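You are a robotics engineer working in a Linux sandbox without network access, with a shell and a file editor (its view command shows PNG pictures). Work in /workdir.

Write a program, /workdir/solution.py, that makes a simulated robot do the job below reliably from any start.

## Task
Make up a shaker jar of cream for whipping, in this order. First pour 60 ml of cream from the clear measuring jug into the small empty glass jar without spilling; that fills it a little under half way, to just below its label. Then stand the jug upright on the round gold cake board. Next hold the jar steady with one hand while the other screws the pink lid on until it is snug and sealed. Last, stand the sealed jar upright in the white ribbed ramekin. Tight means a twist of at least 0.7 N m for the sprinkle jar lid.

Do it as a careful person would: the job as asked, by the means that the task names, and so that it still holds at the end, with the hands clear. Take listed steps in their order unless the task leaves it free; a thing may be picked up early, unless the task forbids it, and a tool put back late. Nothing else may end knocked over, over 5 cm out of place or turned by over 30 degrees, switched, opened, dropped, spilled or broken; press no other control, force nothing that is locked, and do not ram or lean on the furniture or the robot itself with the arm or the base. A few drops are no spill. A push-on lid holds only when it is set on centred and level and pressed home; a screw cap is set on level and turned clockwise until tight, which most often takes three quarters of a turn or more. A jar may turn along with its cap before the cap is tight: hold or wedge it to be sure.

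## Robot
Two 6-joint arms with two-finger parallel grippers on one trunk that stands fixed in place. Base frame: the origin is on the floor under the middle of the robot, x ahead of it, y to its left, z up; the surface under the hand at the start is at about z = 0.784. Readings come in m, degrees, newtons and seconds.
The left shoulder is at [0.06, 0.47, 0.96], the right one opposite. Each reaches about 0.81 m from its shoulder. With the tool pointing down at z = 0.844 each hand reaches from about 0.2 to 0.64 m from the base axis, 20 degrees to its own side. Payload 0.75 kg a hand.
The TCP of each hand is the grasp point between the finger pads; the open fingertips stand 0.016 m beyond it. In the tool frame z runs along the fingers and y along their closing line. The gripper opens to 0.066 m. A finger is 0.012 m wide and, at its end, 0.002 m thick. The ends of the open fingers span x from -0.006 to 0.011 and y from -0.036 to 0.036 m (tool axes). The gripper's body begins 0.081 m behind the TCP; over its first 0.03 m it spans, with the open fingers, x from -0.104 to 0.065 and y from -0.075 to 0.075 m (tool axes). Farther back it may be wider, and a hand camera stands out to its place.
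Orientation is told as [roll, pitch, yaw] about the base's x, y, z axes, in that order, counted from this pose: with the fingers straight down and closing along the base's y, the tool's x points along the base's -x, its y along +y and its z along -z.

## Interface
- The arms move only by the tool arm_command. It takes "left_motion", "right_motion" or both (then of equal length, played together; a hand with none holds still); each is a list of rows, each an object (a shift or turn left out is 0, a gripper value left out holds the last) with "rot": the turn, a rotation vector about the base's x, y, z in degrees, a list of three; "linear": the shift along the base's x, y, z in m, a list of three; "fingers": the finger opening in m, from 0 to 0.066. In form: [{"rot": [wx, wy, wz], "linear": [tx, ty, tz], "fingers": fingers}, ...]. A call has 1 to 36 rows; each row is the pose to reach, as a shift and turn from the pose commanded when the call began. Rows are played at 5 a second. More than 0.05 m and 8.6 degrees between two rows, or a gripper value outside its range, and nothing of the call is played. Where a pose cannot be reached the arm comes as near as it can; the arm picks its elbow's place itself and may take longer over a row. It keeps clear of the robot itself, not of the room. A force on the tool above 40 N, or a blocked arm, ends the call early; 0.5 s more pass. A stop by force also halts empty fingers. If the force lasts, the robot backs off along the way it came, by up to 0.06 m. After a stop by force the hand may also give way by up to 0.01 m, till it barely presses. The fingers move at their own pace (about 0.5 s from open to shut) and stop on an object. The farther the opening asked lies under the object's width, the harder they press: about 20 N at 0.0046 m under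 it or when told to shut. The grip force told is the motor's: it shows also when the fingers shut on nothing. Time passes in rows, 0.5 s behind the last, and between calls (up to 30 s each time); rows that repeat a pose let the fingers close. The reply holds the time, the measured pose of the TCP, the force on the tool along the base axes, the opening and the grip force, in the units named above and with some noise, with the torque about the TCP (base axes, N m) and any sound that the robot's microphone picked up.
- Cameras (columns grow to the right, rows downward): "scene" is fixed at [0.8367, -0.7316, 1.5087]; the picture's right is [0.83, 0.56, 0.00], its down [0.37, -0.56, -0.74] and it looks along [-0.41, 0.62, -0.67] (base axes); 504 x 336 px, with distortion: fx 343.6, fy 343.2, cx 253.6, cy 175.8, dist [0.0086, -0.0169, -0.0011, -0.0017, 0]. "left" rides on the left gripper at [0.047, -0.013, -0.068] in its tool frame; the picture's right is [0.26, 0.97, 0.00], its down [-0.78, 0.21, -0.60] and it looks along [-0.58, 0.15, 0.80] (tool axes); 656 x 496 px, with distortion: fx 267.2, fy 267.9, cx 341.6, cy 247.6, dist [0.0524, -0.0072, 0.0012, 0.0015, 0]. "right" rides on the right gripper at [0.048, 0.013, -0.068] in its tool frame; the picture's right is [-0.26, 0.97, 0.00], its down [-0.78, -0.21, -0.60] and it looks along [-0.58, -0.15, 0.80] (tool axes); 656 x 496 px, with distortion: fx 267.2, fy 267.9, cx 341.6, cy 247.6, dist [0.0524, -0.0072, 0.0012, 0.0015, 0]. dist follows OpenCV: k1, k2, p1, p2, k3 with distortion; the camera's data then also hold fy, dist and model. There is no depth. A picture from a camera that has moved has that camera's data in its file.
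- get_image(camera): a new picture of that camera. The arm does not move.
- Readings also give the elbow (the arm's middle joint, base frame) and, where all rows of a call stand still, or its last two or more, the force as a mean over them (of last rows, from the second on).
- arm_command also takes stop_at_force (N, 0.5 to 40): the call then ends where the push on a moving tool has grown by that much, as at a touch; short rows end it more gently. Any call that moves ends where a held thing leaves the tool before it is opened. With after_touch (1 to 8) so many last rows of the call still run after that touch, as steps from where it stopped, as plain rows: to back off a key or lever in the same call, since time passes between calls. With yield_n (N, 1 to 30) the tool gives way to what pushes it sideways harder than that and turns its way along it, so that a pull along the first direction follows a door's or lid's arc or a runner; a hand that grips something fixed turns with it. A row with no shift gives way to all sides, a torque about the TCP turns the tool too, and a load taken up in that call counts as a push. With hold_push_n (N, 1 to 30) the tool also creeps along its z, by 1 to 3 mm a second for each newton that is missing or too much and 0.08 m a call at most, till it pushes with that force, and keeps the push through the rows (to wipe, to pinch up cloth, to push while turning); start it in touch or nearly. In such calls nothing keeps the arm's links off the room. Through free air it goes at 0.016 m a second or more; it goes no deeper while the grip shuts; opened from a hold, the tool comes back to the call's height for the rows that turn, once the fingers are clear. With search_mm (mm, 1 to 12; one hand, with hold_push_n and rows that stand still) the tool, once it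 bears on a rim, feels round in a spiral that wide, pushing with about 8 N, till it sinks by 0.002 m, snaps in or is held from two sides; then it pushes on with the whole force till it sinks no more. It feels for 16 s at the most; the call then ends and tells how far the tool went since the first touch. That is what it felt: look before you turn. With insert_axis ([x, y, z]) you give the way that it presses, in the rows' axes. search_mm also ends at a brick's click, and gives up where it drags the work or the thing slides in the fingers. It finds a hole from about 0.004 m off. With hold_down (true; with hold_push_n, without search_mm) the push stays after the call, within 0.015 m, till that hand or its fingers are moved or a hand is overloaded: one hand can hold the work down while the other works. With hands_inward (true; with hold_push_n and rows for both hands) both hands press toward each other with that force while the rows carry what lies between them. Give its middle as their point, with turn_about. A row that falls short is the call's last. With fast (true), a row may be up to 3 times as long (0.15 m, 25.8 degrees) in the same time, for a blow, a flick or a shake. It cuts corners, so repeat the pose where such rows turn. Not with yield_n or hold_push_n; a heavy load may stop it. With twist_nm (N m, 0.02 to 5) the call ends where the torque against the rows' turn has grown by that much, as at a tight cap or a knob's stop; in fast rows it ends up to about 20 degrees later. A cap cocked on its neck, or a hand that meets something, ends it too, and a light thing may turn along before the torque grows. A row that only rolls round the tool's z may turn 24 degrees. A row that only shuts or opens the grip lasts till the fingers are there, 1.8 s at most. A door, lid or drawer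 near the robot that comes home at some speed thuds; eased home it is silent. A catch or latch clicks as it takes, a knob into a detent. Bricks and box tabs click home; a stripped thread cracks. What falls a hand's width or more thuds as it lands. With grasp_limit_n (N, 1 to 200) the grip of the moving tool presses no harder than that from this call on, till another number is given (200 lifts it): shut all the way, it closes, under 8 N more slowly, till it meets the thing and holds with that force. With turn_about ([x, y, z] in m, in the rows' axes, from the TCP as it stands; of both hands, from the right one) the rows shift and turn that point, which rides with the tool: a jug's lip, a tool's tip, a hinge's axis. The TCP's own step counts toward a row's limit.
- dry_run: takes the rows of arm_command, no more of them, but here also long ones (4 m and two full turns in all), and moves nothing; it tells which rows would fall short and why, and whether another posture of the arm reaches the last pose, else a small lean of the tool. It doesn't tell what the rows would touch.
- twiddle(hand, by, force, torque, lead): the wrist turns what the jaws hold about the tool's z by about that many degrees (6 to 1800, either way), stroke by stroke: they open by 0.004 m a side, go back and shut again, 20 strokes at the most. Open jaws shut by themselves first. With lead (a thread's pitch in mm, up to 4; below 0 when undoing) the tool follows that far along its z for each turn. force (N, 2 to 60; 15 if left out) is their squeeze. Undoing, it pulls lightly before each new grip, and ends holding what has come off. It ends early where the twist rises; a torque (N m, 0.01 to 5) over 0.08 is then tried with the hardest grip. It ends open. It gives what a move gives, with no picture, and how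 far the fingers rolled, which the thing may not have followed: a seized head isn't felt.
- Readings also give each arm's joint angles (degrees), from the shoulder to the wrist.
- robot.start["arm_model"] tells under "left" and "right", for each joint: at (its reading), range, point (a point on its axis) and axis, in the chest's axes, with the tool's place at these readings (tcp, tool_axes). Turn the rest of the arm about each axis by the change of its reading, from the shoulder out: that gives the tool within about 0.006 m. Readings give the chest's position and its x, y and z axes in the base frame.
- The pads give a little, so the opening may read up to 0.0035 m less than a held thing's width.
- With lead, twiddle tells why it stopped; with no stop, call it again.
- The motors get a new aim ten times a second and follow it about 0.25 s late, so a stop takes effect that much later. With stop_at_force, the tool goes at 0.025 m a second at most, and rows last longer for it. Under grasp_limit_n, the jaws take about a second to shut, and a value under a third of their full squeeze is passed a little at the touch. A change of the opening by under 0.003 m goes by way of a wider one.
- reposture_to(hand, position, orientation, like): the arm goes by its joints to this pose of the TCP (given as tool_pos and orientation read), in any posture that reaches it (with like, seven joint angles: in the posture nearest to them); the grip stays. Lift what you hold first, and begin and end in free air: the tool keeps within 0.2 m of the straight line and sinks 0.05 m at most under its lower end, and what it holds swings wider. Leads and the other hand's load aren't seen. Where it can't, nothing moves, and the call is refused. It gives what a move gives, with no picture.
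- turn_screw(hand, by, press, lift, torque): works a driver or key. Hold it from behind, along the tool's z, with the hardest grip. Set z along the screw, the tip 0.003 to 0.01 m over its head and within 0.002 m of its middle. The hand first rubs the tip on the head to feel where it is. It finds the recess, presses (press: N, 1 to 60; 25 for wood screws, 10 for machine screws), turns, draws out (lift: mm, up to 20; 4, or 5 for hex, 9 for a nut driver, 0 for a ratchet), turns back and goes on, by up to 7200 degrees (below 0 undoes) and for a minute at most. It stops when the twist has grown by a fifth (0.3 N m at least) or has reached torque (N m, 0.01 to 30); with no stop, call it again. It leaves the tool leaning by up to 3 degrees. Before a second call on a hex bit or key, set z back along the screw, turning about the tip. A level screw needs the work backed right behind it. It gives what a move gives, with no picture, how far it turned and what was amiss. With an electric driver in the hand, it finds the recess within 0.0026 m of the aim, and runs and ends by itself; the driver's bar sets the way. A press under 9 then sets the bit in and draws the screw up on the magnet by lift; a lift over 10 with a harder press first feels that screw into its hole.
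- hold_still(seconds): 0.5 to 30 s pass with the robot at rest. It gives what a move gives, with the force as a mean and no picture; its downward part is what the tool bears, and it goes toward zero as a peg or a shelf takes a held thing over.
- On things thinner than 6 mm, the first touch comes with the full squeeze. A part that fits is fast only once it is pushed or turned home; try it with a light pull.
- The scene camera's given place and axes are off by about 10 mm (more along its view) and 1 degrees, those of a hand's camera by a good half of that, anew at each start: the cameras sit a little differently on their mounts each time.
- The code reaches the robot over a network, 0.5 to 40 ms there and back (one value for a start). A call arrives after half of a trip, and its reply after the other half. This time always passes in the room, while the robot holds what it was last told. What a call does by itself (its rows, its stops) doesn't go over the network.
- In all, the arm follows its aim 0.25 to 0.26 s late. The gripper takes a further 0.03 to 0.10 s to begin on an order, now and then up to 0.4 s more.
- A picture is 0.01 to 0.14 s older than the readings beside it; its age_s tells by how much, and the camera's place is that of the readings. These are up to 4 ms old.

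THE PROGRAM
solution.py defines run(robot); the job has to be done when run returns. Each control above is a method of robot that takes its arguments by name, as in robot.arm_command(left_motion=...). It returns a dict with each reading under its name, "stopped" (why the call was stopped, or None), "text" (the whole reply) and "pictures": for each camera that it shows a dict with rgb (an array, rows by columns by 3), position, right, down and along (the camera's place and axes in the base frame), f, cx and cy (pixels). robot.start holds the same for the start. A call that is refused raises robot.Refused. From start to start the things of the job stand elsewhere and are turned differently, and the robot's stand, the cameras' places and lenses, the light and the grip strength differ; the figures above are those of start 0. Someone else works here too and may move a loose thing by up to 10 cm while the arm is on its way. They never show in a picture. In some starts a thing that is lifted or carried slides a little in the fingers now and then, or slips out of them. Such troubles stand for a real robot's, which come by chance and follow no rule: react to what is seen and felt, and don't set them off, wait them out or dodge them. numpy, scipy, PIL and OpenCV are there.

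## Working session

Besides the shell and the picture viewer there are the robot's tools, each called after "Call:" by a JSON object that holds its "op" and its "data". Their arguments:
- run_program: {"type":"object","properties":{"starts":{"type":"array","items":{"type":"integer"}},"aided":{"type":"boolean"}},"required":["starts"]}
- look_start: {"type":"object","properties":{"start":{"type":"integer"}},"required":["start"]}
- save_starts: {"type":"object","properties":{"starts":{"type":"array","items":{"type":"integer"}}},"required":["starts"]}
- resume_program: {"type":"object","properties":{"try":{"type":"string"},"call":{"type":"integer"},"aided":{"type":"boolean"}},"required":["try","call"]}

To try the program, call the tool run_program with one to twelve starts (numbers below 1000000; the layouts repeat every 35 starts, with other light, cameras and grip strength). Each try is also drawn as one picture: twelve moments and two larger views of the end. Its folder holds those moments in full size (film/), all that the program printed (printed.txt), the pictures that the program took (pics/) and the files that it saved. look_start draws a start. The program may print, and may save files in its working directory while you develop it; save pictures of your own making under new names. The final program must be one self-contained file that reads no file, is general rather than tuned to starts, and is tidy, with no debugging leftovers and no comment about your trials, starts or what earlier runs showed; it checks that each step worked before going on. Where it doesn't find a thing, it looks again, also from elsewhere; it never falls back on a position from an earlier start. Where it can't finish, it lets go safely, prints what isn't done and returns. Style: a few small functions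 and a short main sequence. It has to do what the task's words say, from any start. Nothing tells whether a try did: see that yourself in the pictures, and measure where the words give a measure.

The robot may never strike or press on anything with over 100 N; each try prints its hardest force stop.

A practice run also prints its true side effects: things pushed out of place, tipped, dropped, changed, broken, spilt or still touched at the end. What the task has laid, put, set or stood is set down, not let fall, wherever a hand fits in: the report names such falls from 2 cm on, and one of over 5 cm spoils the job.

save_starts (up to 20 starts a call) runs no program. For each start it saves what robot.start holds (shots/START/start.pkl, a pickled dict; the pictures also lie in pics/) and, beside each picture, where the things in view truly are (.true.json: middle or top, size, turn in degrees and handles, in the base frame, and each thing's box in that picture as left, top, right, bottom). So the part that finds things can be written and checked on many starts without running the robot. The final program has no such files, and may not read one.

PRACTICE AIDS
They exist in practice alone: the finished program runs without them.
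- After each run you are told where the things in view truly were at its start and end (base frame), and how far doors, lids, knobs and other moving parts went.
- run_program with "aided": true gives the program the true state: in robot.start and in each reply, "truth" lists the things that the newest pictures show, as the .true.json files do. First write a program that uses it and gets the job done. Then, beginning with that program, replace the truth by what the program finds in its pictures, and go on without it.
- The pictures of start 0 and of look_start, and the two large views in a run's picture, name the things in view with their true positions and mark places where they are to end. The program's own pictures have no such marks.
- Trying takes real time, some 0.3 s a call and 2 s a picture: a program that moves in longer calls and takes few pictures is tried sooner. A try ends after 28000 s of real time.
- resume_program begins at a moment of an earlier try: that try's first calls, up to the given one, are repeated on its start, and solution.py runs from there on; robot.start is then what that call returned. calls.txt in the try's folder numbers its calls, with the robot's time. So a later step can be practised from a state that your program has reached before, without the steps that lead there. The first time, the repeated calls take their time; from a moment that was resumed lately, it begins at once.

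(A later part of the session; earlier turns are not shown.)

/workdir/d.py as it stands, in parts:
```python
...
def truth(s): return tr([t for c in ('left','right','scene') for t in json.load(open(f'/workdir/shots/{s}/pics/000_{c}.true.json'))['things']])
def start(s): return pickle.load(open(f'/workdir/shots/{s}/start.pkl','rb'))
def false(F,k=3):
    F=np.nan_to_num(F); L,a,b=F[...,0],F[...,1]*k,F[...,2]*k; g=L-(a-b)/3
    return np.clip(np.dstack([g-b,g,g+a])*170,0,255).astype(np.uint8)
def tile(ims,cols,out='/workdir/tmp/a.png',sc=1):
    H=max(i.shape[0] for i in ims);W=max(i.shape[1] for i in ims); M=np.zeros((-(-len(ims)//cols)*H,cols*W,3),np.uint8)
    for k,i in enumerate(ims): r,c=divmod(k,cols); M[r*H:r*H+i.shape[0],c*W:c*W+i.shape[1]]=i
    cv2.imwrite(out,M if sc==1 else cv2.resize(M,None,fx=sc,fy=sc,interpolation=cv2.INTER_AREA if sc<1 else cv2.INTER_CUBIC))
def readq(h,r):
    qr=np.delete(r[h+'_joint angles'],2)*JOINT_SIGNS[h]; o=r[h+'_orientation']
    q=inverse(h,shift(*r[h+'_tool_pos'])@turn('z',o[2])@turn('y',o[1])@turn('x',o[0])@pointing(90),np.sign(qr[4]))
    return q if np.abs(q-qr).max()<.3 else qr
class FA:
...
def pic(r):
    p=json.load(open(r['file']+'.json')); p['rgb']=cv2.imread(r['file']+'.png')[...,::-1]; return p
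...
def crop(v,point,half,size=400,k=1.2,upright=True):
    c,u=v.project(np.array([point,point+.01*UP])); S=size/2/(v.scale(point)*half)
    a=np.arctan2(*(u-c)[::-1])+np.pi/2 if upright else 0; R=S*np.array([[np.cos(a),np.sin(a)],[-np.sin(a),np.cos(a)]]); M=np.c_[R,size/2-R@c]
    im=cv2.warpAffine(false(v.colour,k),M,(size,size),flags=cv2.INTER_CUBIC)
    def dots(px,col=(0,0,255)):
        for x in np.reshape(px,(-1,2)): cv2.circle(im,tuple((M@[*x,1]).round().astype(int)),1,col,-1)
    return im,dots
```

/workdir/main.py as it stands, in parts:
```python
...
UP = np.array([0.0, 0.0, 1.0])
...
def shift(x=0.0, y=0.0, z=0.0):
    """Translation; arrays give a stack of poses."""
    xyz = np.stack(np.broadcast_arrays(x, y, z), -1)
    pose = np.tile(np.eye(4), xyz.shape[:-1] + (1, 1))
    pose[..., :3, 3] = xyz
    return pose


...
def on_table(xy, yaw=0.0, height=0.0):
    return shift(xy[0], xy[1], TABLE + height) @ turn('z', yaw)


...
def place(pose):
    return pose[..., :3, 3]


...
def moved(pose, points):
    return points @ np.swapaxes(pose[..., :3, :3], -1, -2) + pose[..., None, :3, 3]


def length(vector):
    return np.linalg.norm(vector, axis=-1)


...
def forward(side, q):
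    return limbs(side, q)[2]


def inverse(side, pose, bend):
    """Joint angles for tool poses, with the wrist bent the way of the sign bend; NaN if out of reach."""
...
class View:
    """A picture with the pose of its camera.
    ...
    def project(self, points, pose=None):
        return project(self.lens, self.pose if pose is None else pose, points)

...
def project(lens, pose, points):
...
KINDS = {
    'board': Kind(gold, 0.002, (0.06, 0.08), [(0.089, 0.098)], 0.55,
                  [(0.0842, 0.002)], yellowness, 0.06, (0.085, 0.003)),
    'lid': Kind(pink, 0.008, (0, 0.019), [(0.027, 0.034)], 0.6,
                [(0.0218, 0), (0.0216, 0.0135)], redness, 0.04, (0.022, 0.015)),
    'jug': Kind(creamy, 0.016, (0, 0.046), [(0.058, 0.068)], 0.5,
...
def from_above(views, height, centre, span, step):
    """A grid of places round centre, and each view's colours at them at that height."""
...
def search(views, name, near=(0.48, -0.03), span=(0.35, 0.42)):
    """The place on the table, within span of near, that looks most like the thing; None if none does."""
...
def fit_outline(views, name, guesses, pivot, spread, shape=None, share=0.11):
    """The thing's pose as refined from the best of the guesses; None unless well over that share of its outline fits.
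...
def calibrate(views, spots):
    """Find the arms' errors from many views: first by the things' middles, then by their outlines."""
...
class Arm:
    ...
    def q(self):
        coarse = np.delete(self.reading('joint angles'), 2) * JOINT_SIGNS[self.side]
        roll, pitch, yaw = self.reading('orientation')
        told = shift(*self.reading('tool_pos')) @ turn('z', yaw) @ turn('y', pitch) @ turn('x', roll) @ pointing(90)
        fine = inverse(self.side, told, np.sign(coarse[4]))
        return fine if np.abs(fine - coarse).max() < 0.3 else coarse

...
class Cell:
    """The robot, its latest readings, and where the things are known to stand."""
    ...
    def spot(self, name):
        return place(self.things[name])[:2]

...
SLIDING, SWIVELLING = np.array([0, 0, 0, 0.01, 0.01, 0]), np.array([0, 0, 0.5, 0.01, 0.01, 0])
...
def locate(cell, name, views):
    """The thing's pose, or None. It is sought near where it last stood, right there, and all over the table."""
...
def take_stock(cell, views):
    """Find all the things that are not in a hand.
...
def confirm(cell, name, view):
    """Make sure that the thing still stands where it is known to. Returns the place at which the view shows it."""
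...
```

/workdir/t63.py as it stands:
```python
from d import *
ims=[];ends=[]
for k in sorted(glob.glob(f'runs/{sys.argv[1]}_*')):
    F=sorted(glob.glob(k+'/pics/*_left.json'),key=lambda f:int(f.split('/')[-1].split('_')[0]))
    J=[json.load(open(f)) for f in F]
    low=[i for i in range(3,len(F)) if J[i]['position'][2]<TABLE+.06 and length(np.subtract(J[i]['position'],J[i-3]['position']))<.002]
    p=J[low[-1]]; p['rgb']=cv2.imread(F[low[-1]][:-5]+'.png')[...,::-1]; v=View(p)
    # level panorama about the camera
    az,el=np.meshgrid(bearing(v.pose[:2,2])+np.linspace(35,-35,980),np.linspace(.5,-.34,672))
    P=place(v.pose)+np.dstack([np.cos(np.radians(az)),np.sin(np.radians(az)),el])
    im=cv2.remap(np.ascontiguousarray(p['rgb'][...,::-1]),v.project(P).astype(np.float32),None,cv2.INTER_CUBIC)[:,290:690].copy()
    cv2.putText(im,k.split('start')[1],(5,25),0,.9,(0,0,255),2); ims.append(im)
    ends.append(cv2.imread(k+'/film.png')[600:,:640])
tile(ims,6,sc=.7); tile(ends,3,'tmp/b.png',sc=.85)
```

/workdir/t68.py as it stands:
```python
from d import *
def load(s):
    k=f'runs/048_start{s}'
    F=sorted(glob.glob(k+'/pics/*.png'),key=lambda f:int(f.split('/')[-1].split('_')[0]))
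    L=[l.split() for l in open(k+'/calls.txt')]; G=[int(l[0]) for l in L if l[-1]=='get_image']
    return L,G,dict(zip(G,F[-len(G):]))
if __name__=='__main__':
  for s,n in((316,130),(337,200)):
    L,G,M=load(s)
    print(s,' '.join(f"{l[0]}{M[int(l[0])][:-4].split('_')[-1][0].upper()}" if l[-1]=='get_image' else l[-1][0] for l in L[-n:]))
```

View /workdir/tmp/levels048.png

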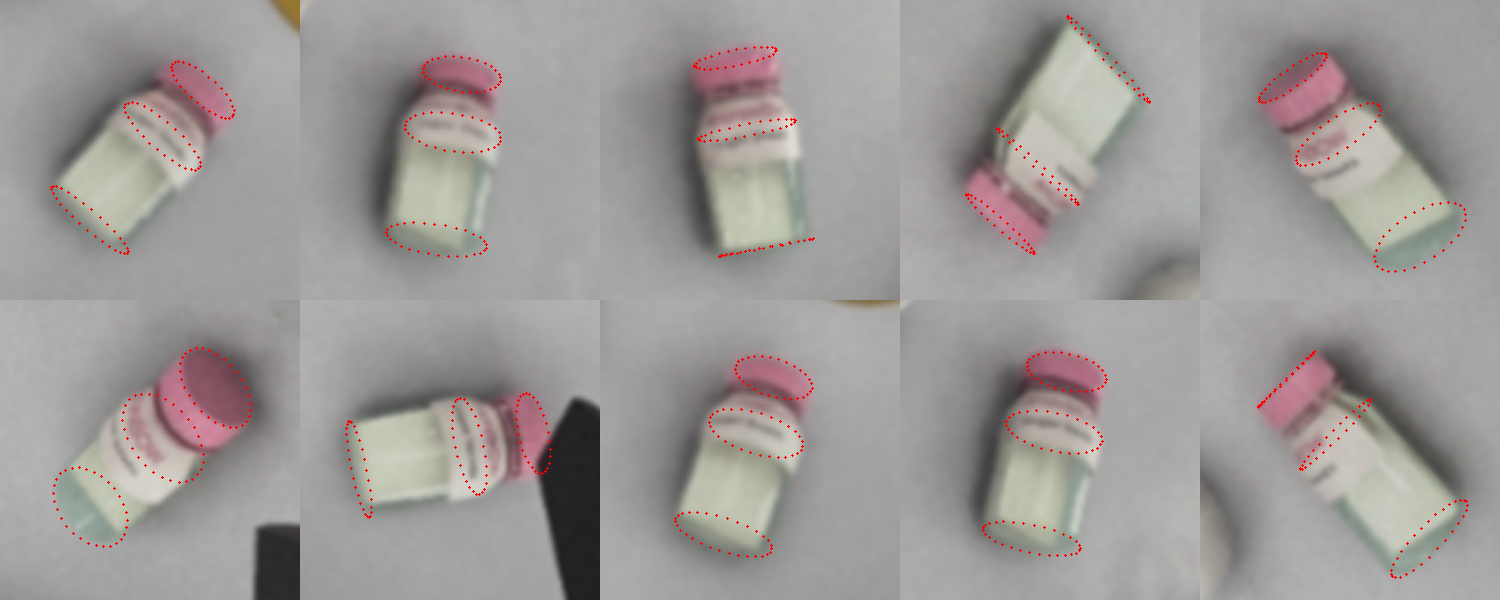

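View /workdir/tmp/ends048.png

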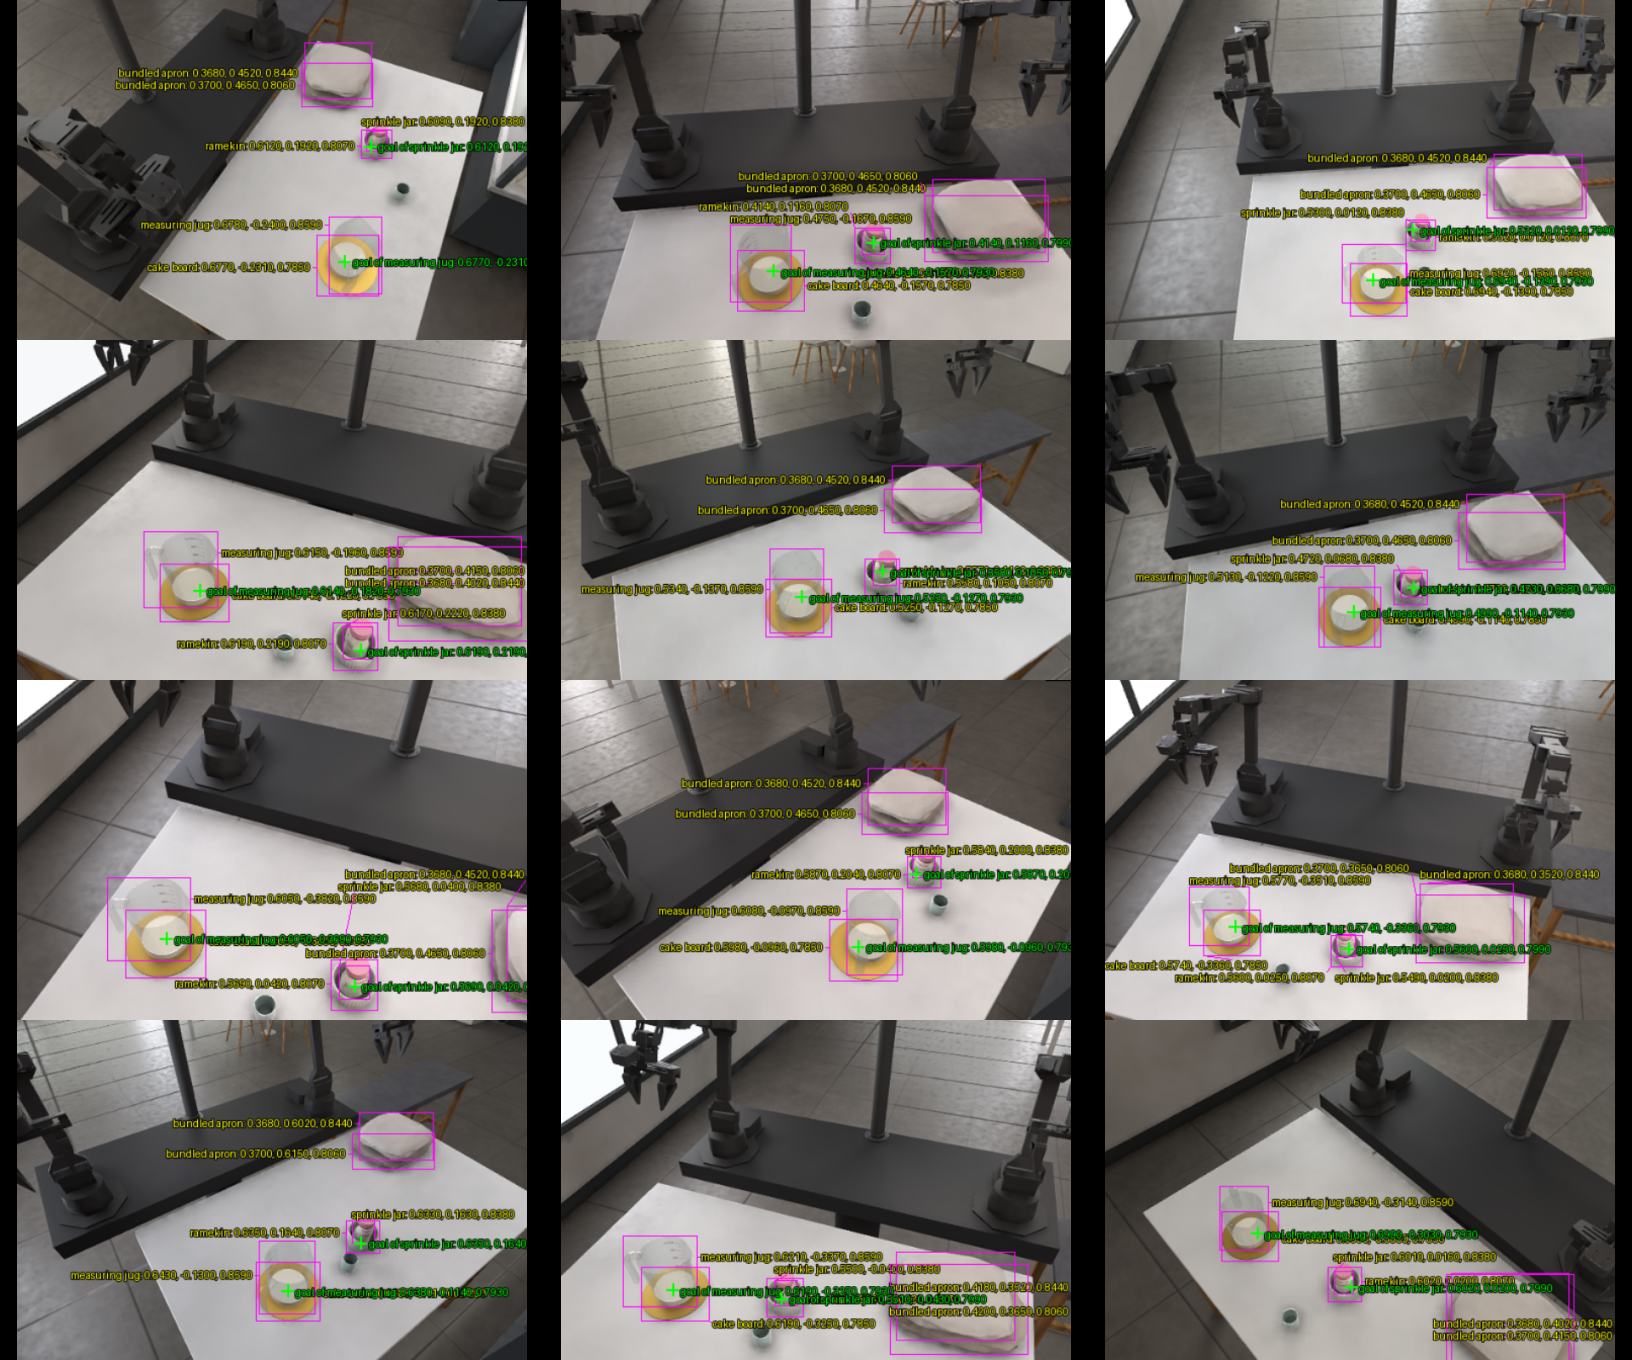

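```bash
cd /workdir; sed -i 's/p=J\[low\[-1\]\]/low=low or [len(J)-8]; p=J[low[-1]]/' t63.py; timeout 40 python t63.py 048; cp tmp/a.png tmp/levels048.png; cp tmp/b.png tmp/ends048.png
cat > t69.py <<'E'
from t68 import *
def prep(s):
    L,G,M=load(s); st=start(s); A={h:FA(h) for h in('left','right')}; mount={}
    for h in A:
        A[h].q=readq(h,st); mount[h]=np.linalg.inv(forward(h,A[h].q))@View(st['pictures'][h],A[h]).told
    def mk(n,b=1):
        h=M[n][:-4].split('_')[-1]; p=pic(dict(file=M[n][:-4])); A[h].q=inverse(h,View(p).told@np.linalg.inv(mount[h]),b); return View(p,A[h])
    V=[mk(n) for n in G[1:23]]; t=truth(s); spots={n:t[n] for n in('board','lid','jug')}
    print(calibrate(V,spots),spots,t)
    class R: start=st
    c=Cell(R); take_stock(c,V); return c,mk,G
def conf(c,name,v):
    known=c.things[name]; sight=place(known@shift(z=KINDS[name].height))-place(v.pose)
    try: confirm(c,name,v); r='ok'
    except Trouble: r='BAD'
    return r,fit_outline.last[0],fit_outline.last[1]*1000,round(3.5+10*length(sight),1),v.q.round()
if __name__=='__main__':
  ims=[]
  for s,name,sets in((316,'jar',[((527,530,533,536,539,542),(547,)),((552,555,558,561,564,567),(572,))]),(337,'shaker',[((1372,1375,1378,1382,1385,1388),(1409,1413,1418,1422,1424,1426)),((1435,1438,1441,1445,1448,1451),(1474,1478,1483,1489,1491,1493))])):
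    c,mk,G=prep(s)
    for S,C in sets:
        c.things[name]=locate(c,name,[mk(n) for n in S]); print(s,place(c.things[name]),fit_outline.last)
        for n in C:
            v=mk(n); print(n,*conf(c,name,v)); 
            if s==316: print('  bend-',*conf(c,name,mk(n,-1)))
            if n in(1413,1478): c.things[name]=locate(c,name,[v]); print(' centred',place(c.things[name]))
            if n in(547,572,1413,1424,1426,1493):
                im,dots=crop(v,place(c.things[name])+.07*UP,.06,400); dots(v.project(moved(c.things[name],KINDS[name].points[::3]))); ims.append(im)
            if n in(572,1493): ims.append(cv2.resize(false(v.colour,1.2),(400,302)))
  tile(ims,4,'tmp/fail048.png')
E
timeout 80 python t69.py
```

```text
{'board': np.float64(0.18497046170446155), 'jar': np.float64(0.2309150325180902), 'jug': np.float64(0.2446419822252003), 'lid': np.float64(0.21390738819761607)} {'board': array([ 0.628, -0.19 ]), 'lid': array([0.397, 0.06 ]), 'jug': array([ 0.338, -0.253]), 'jar': array([0.329, 0.047])} {'yaw': 63.0, 'jug': array([ 0.34 , -0.256]), 'jar': array([0.332, 0.043]), 'board': array([ 0.631, -0.194]), 'ramekin': array([0.553, 0.003]), 'lid': array([0.4  , 0.056])}
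Traceback (most recent call last):
  File "/workdir/t69.py", line 22, in <module>
    c.things[name]=locate(c,name,[mk(n) for n in S]); print(s,place(c.things[name]),fit_outline.last)
                                                              ~~~~~^^^^^^^^^^^^^^^^
  File "/workdir/main.py", line 66, in place
    return pose[..., :3, 3]
           ~~~~^^^^^^^^^^^^
TypeError: 'NoneType' object is not subscriptable
```

View /workdir/tmp/levels048.png

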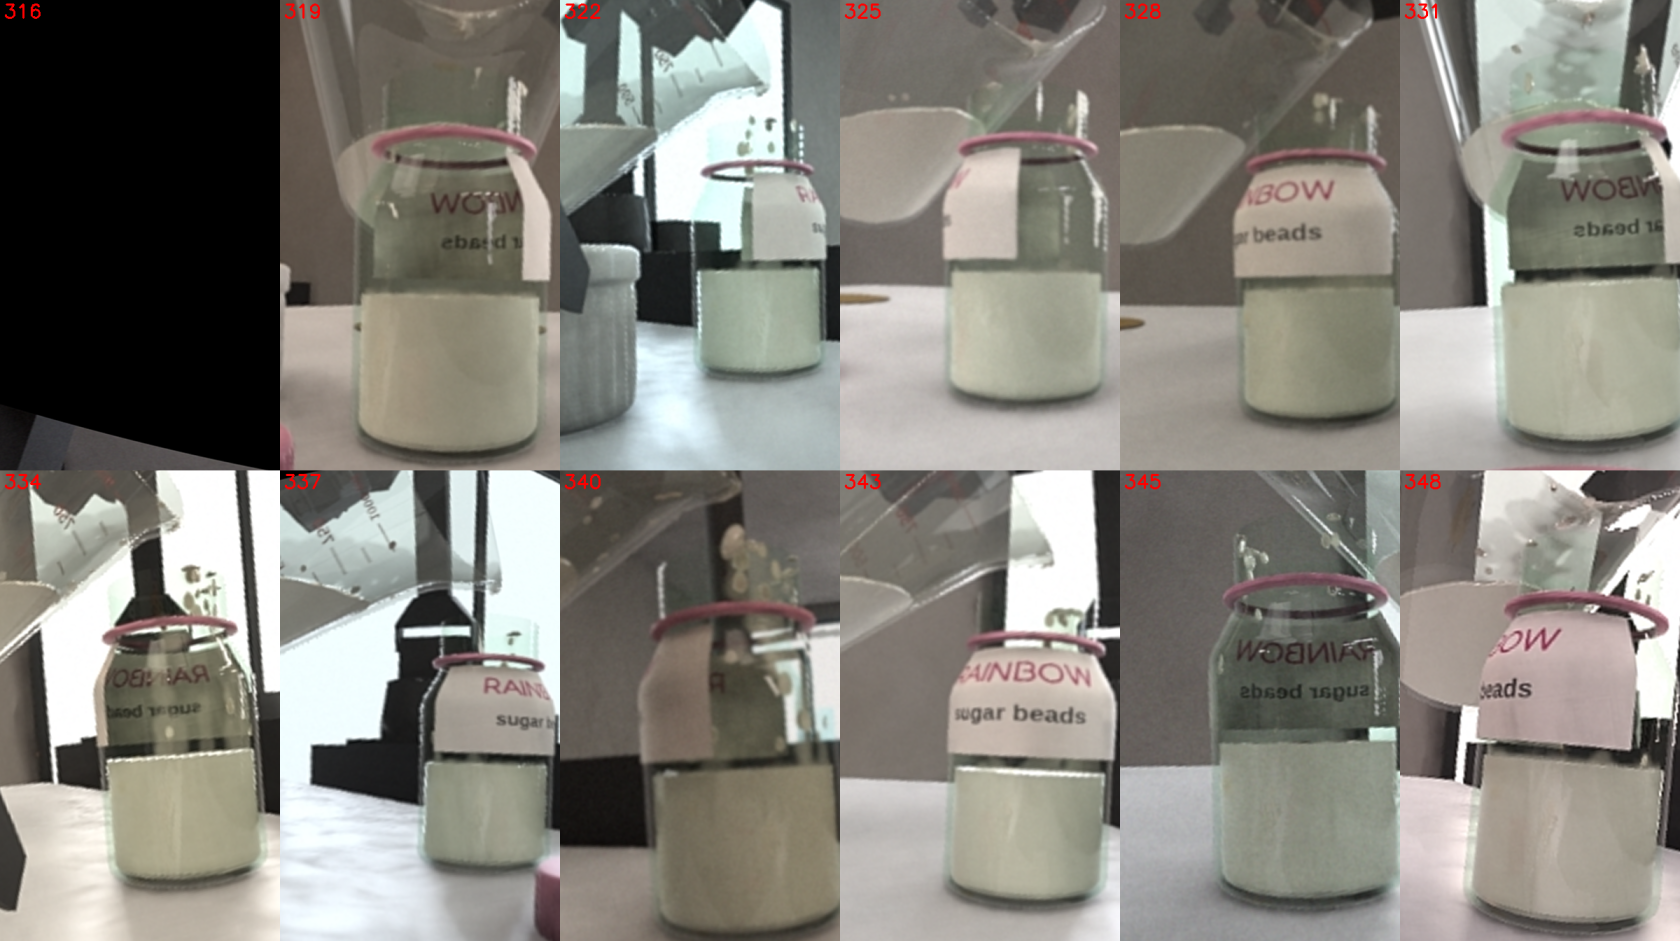

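View /workdir/tmp/ends048.png

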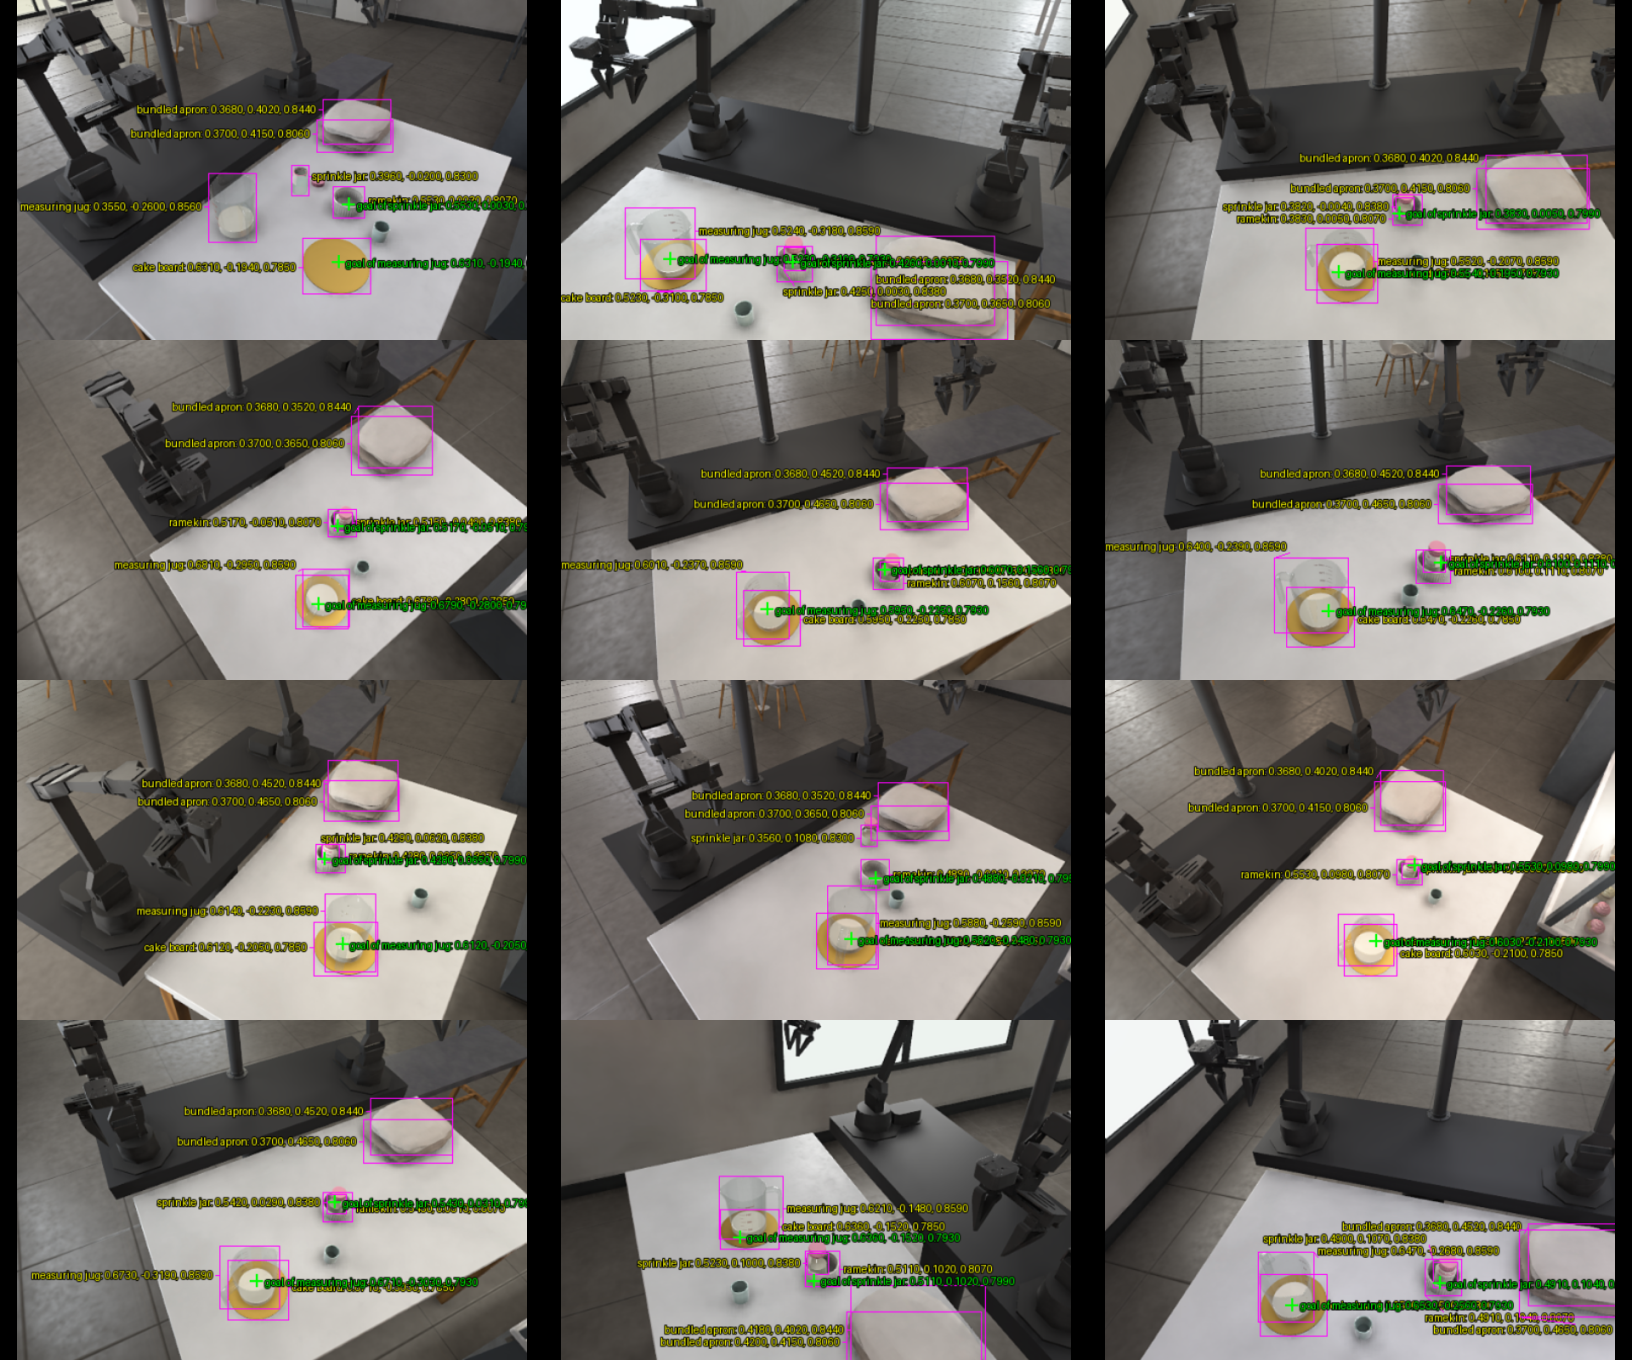

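View /workdir/tmp/fail048.png

```text
The path /workdir/tmp/fail048.png does not exist. Please provide a valid path.
```

```bash
cd /workdir; cat > t70.py <<'E'
from t69 import *
c,mk,G=prep(316); L,_,M=load(316)
print(' '.join(f"{l[0]}{M[int(l[0])][:-4].split('_')[-1][0].upper()}" if l[-1]=='get_image' else l[-1][0] for l in L[70:300]))
sets=[[mk(n) for n in range(a,a+16,3)] for a in (477,502,527,552) if all(n in G for n in range(a,a+16,3))]+[[mk(n) for n in (595,598,601,605,608,611)]]
ims=[]
for vs in sets:
    print(search(vs,'jar',c.spot('jar'),.14),search(vs,'jar'),search(vs,'jar',(.393,-.016),.01))
    p=on_table((.393,-.016)); r=fit_outline(vs,'jar',p,p,SLIDING,None,share=.22); print('   ',r is not None,fit_outline.last,[search([v],'jar',(.393,-.016),.14) for v in vs])
    g,Ls=from_above(vs,.0755,(.393,-.016),.08,.0006); ims.append(false(np.nanmean(Ls,0)))
for v in sets[0][:5]:
    im,dots=crop(v,place(p)+.07*UP,.05,267); dots(v.project(moved(p,KINDS['jar'].points[::6]))); ims.append(im)
tile(ims,5,'tmp/f316.png')
E
(timeout 60 python t70.py > tmp/o70.txt 2>&1 &) ; sed -i 's/^    c,mk,G=prep(s)$/    if s==316: continue\n    c,mk,G=prep(s)/' t69.py; timeout 60 python t69.py; sleep 3; cat tmp/o70.txt
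```

```text
{'board': np.float64(0.19813881242868447), 'jar': np.float64(0.1570048287134687), 'jug': np.float64(0.23795589796265404), 'lid': np.float64(0.22167348307152657)} {'board': array([ 0.587, -0.247]), 'lid': array([0.325, 0.05 ]), 'jug': array([ 0.286, -0.252]), 'jar': array([ 0.287, -0.059])} {'yaw': 5.0, 'jug': array([ 0.281, -0.252]), 'jar': array([ 0.282, -0.059]), 'board': array([ 0.582, -0.248]), 'ramekin': array([ 0.488, -0.021]), 'lid': array([0.32, 0.05]), 'cup': array([ 0.6 , -0.05])}
337 [0.361 0.108 0.784] ([446, 446], array([ 0.001, -0.002,  0.   ]))
1409 ok [83, 83] [1.318 0.596 4.049] 5.4 [-24.  35.  72. -47.  97. -60.]
1413 ok [70, 70] [2.447 0.464 2.693] 5.4 [-24.  35.  72. -47.  97. -60.]
 centred [0.362 0.108 0.784]
1418 ok [82, 83] [-0.432  0.628  2.244] 5.5 [ -51.   16.   80.    1.   74. -154.]
1422 ok [79, 79] [ 0.094 -0.319  4.766] 5.1 [ -51.   21.   81.    1.   74. -154.]
1424 ok [80, 82] [ 0.069 -0.62   4.885] 5.0 [ -51.   22.   80.    1.   74. -154.]
1426 BAD [83, 83] [ 0.311 -0.867  4.98 ] 4.8 [ -51.   24.   81.    1.   74. -154.]
337 [0.362 0.109 0.784] ([481, 480], array([-0.001,  0.   ,  0.   ]))
1474 ok [90, 90] [0.87  0.483 4.084] 5.5 [-24.  34.  72. -47.  97. -60.]
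1478 ok [76, 75] [0.186 0.322 4.239] 5.5 [-24.  34.  72. -47.  97. -60.]
 centred [0.359 0.107 0.784]
1483 ok [73, 74] [1.614 0.671 3.559] 5.5 [ -51.   16.   81.    1.   74. -102.]
1489 ok [78, 78] [0.912 0.179 4.729] 5.0 [ -51.   22.   81.    1.   73. -102.]
1491 ok [78, 78] [ 0.884 -0.116  4.617] 4.8 [ -51.   24.   81.    1.   73. -102.]
1493 BAD [74, 74] [ 1.132 -0.149  4.643] 4.6 [ -51.   27.   81.    1.   74. -102.]
{'board': np.float64(0.18497046170446155), 'jar': np.float64(0.2309150325180902), 'jug': np.float64(0.2446419822252003), 'lid': np.float64(0.21390738819761607)} {'board': array([ 0.628, -0.19 ]), 'lid': array([0.397, 0.06 ]), 'jug': array([ 0.338, -0.253]), 'jar': array([0.329, 0.047])} {'yaw': 63.0, 'jug': array([ 0.34 , -0.256]), 'jar': array([0.332, 0.043]), 'board': array([ 0.631, -0.194]), 'ramekin': array([0.553, 0.003]), 'lid': array([0.4  , 0.056])}
r a r a r a 77L a 79L a 81L a 83L a 85L a 87L a a 90L a a a a h 96L a r a a h 102L a a a a a r a r r h 113L r h 116L r h 119L r r h 123R r h 126R r h 129R r a r a r a 136R a 138R a 140R a 142R a 144R a 146R a 148R a a a a h 154R h 156L a r a a h 162R h 164L a a a a a a r a r r h 176L r a h 180L r h 183L r r h 187R r h 190R r h 193R r a r a r a 200L a 202L a 204L a 206L a 208L a 210L a a a 214L a a a a h 220L a r a h 225L a h 228L a a a a a a h 236L r r r a a a a 244L a 246L a a a r r h 253L r h 256L r h 259L r h 262L r h 265L r h 268L r r a h 273L r r h 277L r h 280L r h 283L r h 286L r h 289L r h 292L r r a h 297L a r r
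None None None
    True ([286, 286], array([-0., -0.,  0.])) [None, array([ 0.391, -0.015]), None, array([ 0.391, -0.015]), array([ 0.386, -0.015]), None]
None None None
    True ([218, 219], array([-0., -0.,  0.])) [array([ 0.391, -0.016]), None, None, None, None, array([ 0.388, -0.013])]
None None None
    True ([295, 295], array([-0., -0.,  0.])) [None, array([ 0.391, -0.016]), array([ 0.388, -0.015]), array([ 0.393, -0.016]), None, array([ 0.388, -0.015])]
None None None
    True ([269, 269], array([-0., -0.,  0.])) [array([ 0.386, -0.015]), array([ 0.39 , -0.015]), None, None, None, array([ 0.388, -0.013])]
[ 0.392 -0.015] [ 0.391 -0.016] [ 0.392 -0.016]
    True ([427, 427], array([-0., -0.,  0.])) [array([ 0.391, -0.016]), array([ 0.393, -0.016]), array([ 0.393, -0.016]), None, array([ 0.391, -0.018]), array([ 0.393, -0.016])]
```

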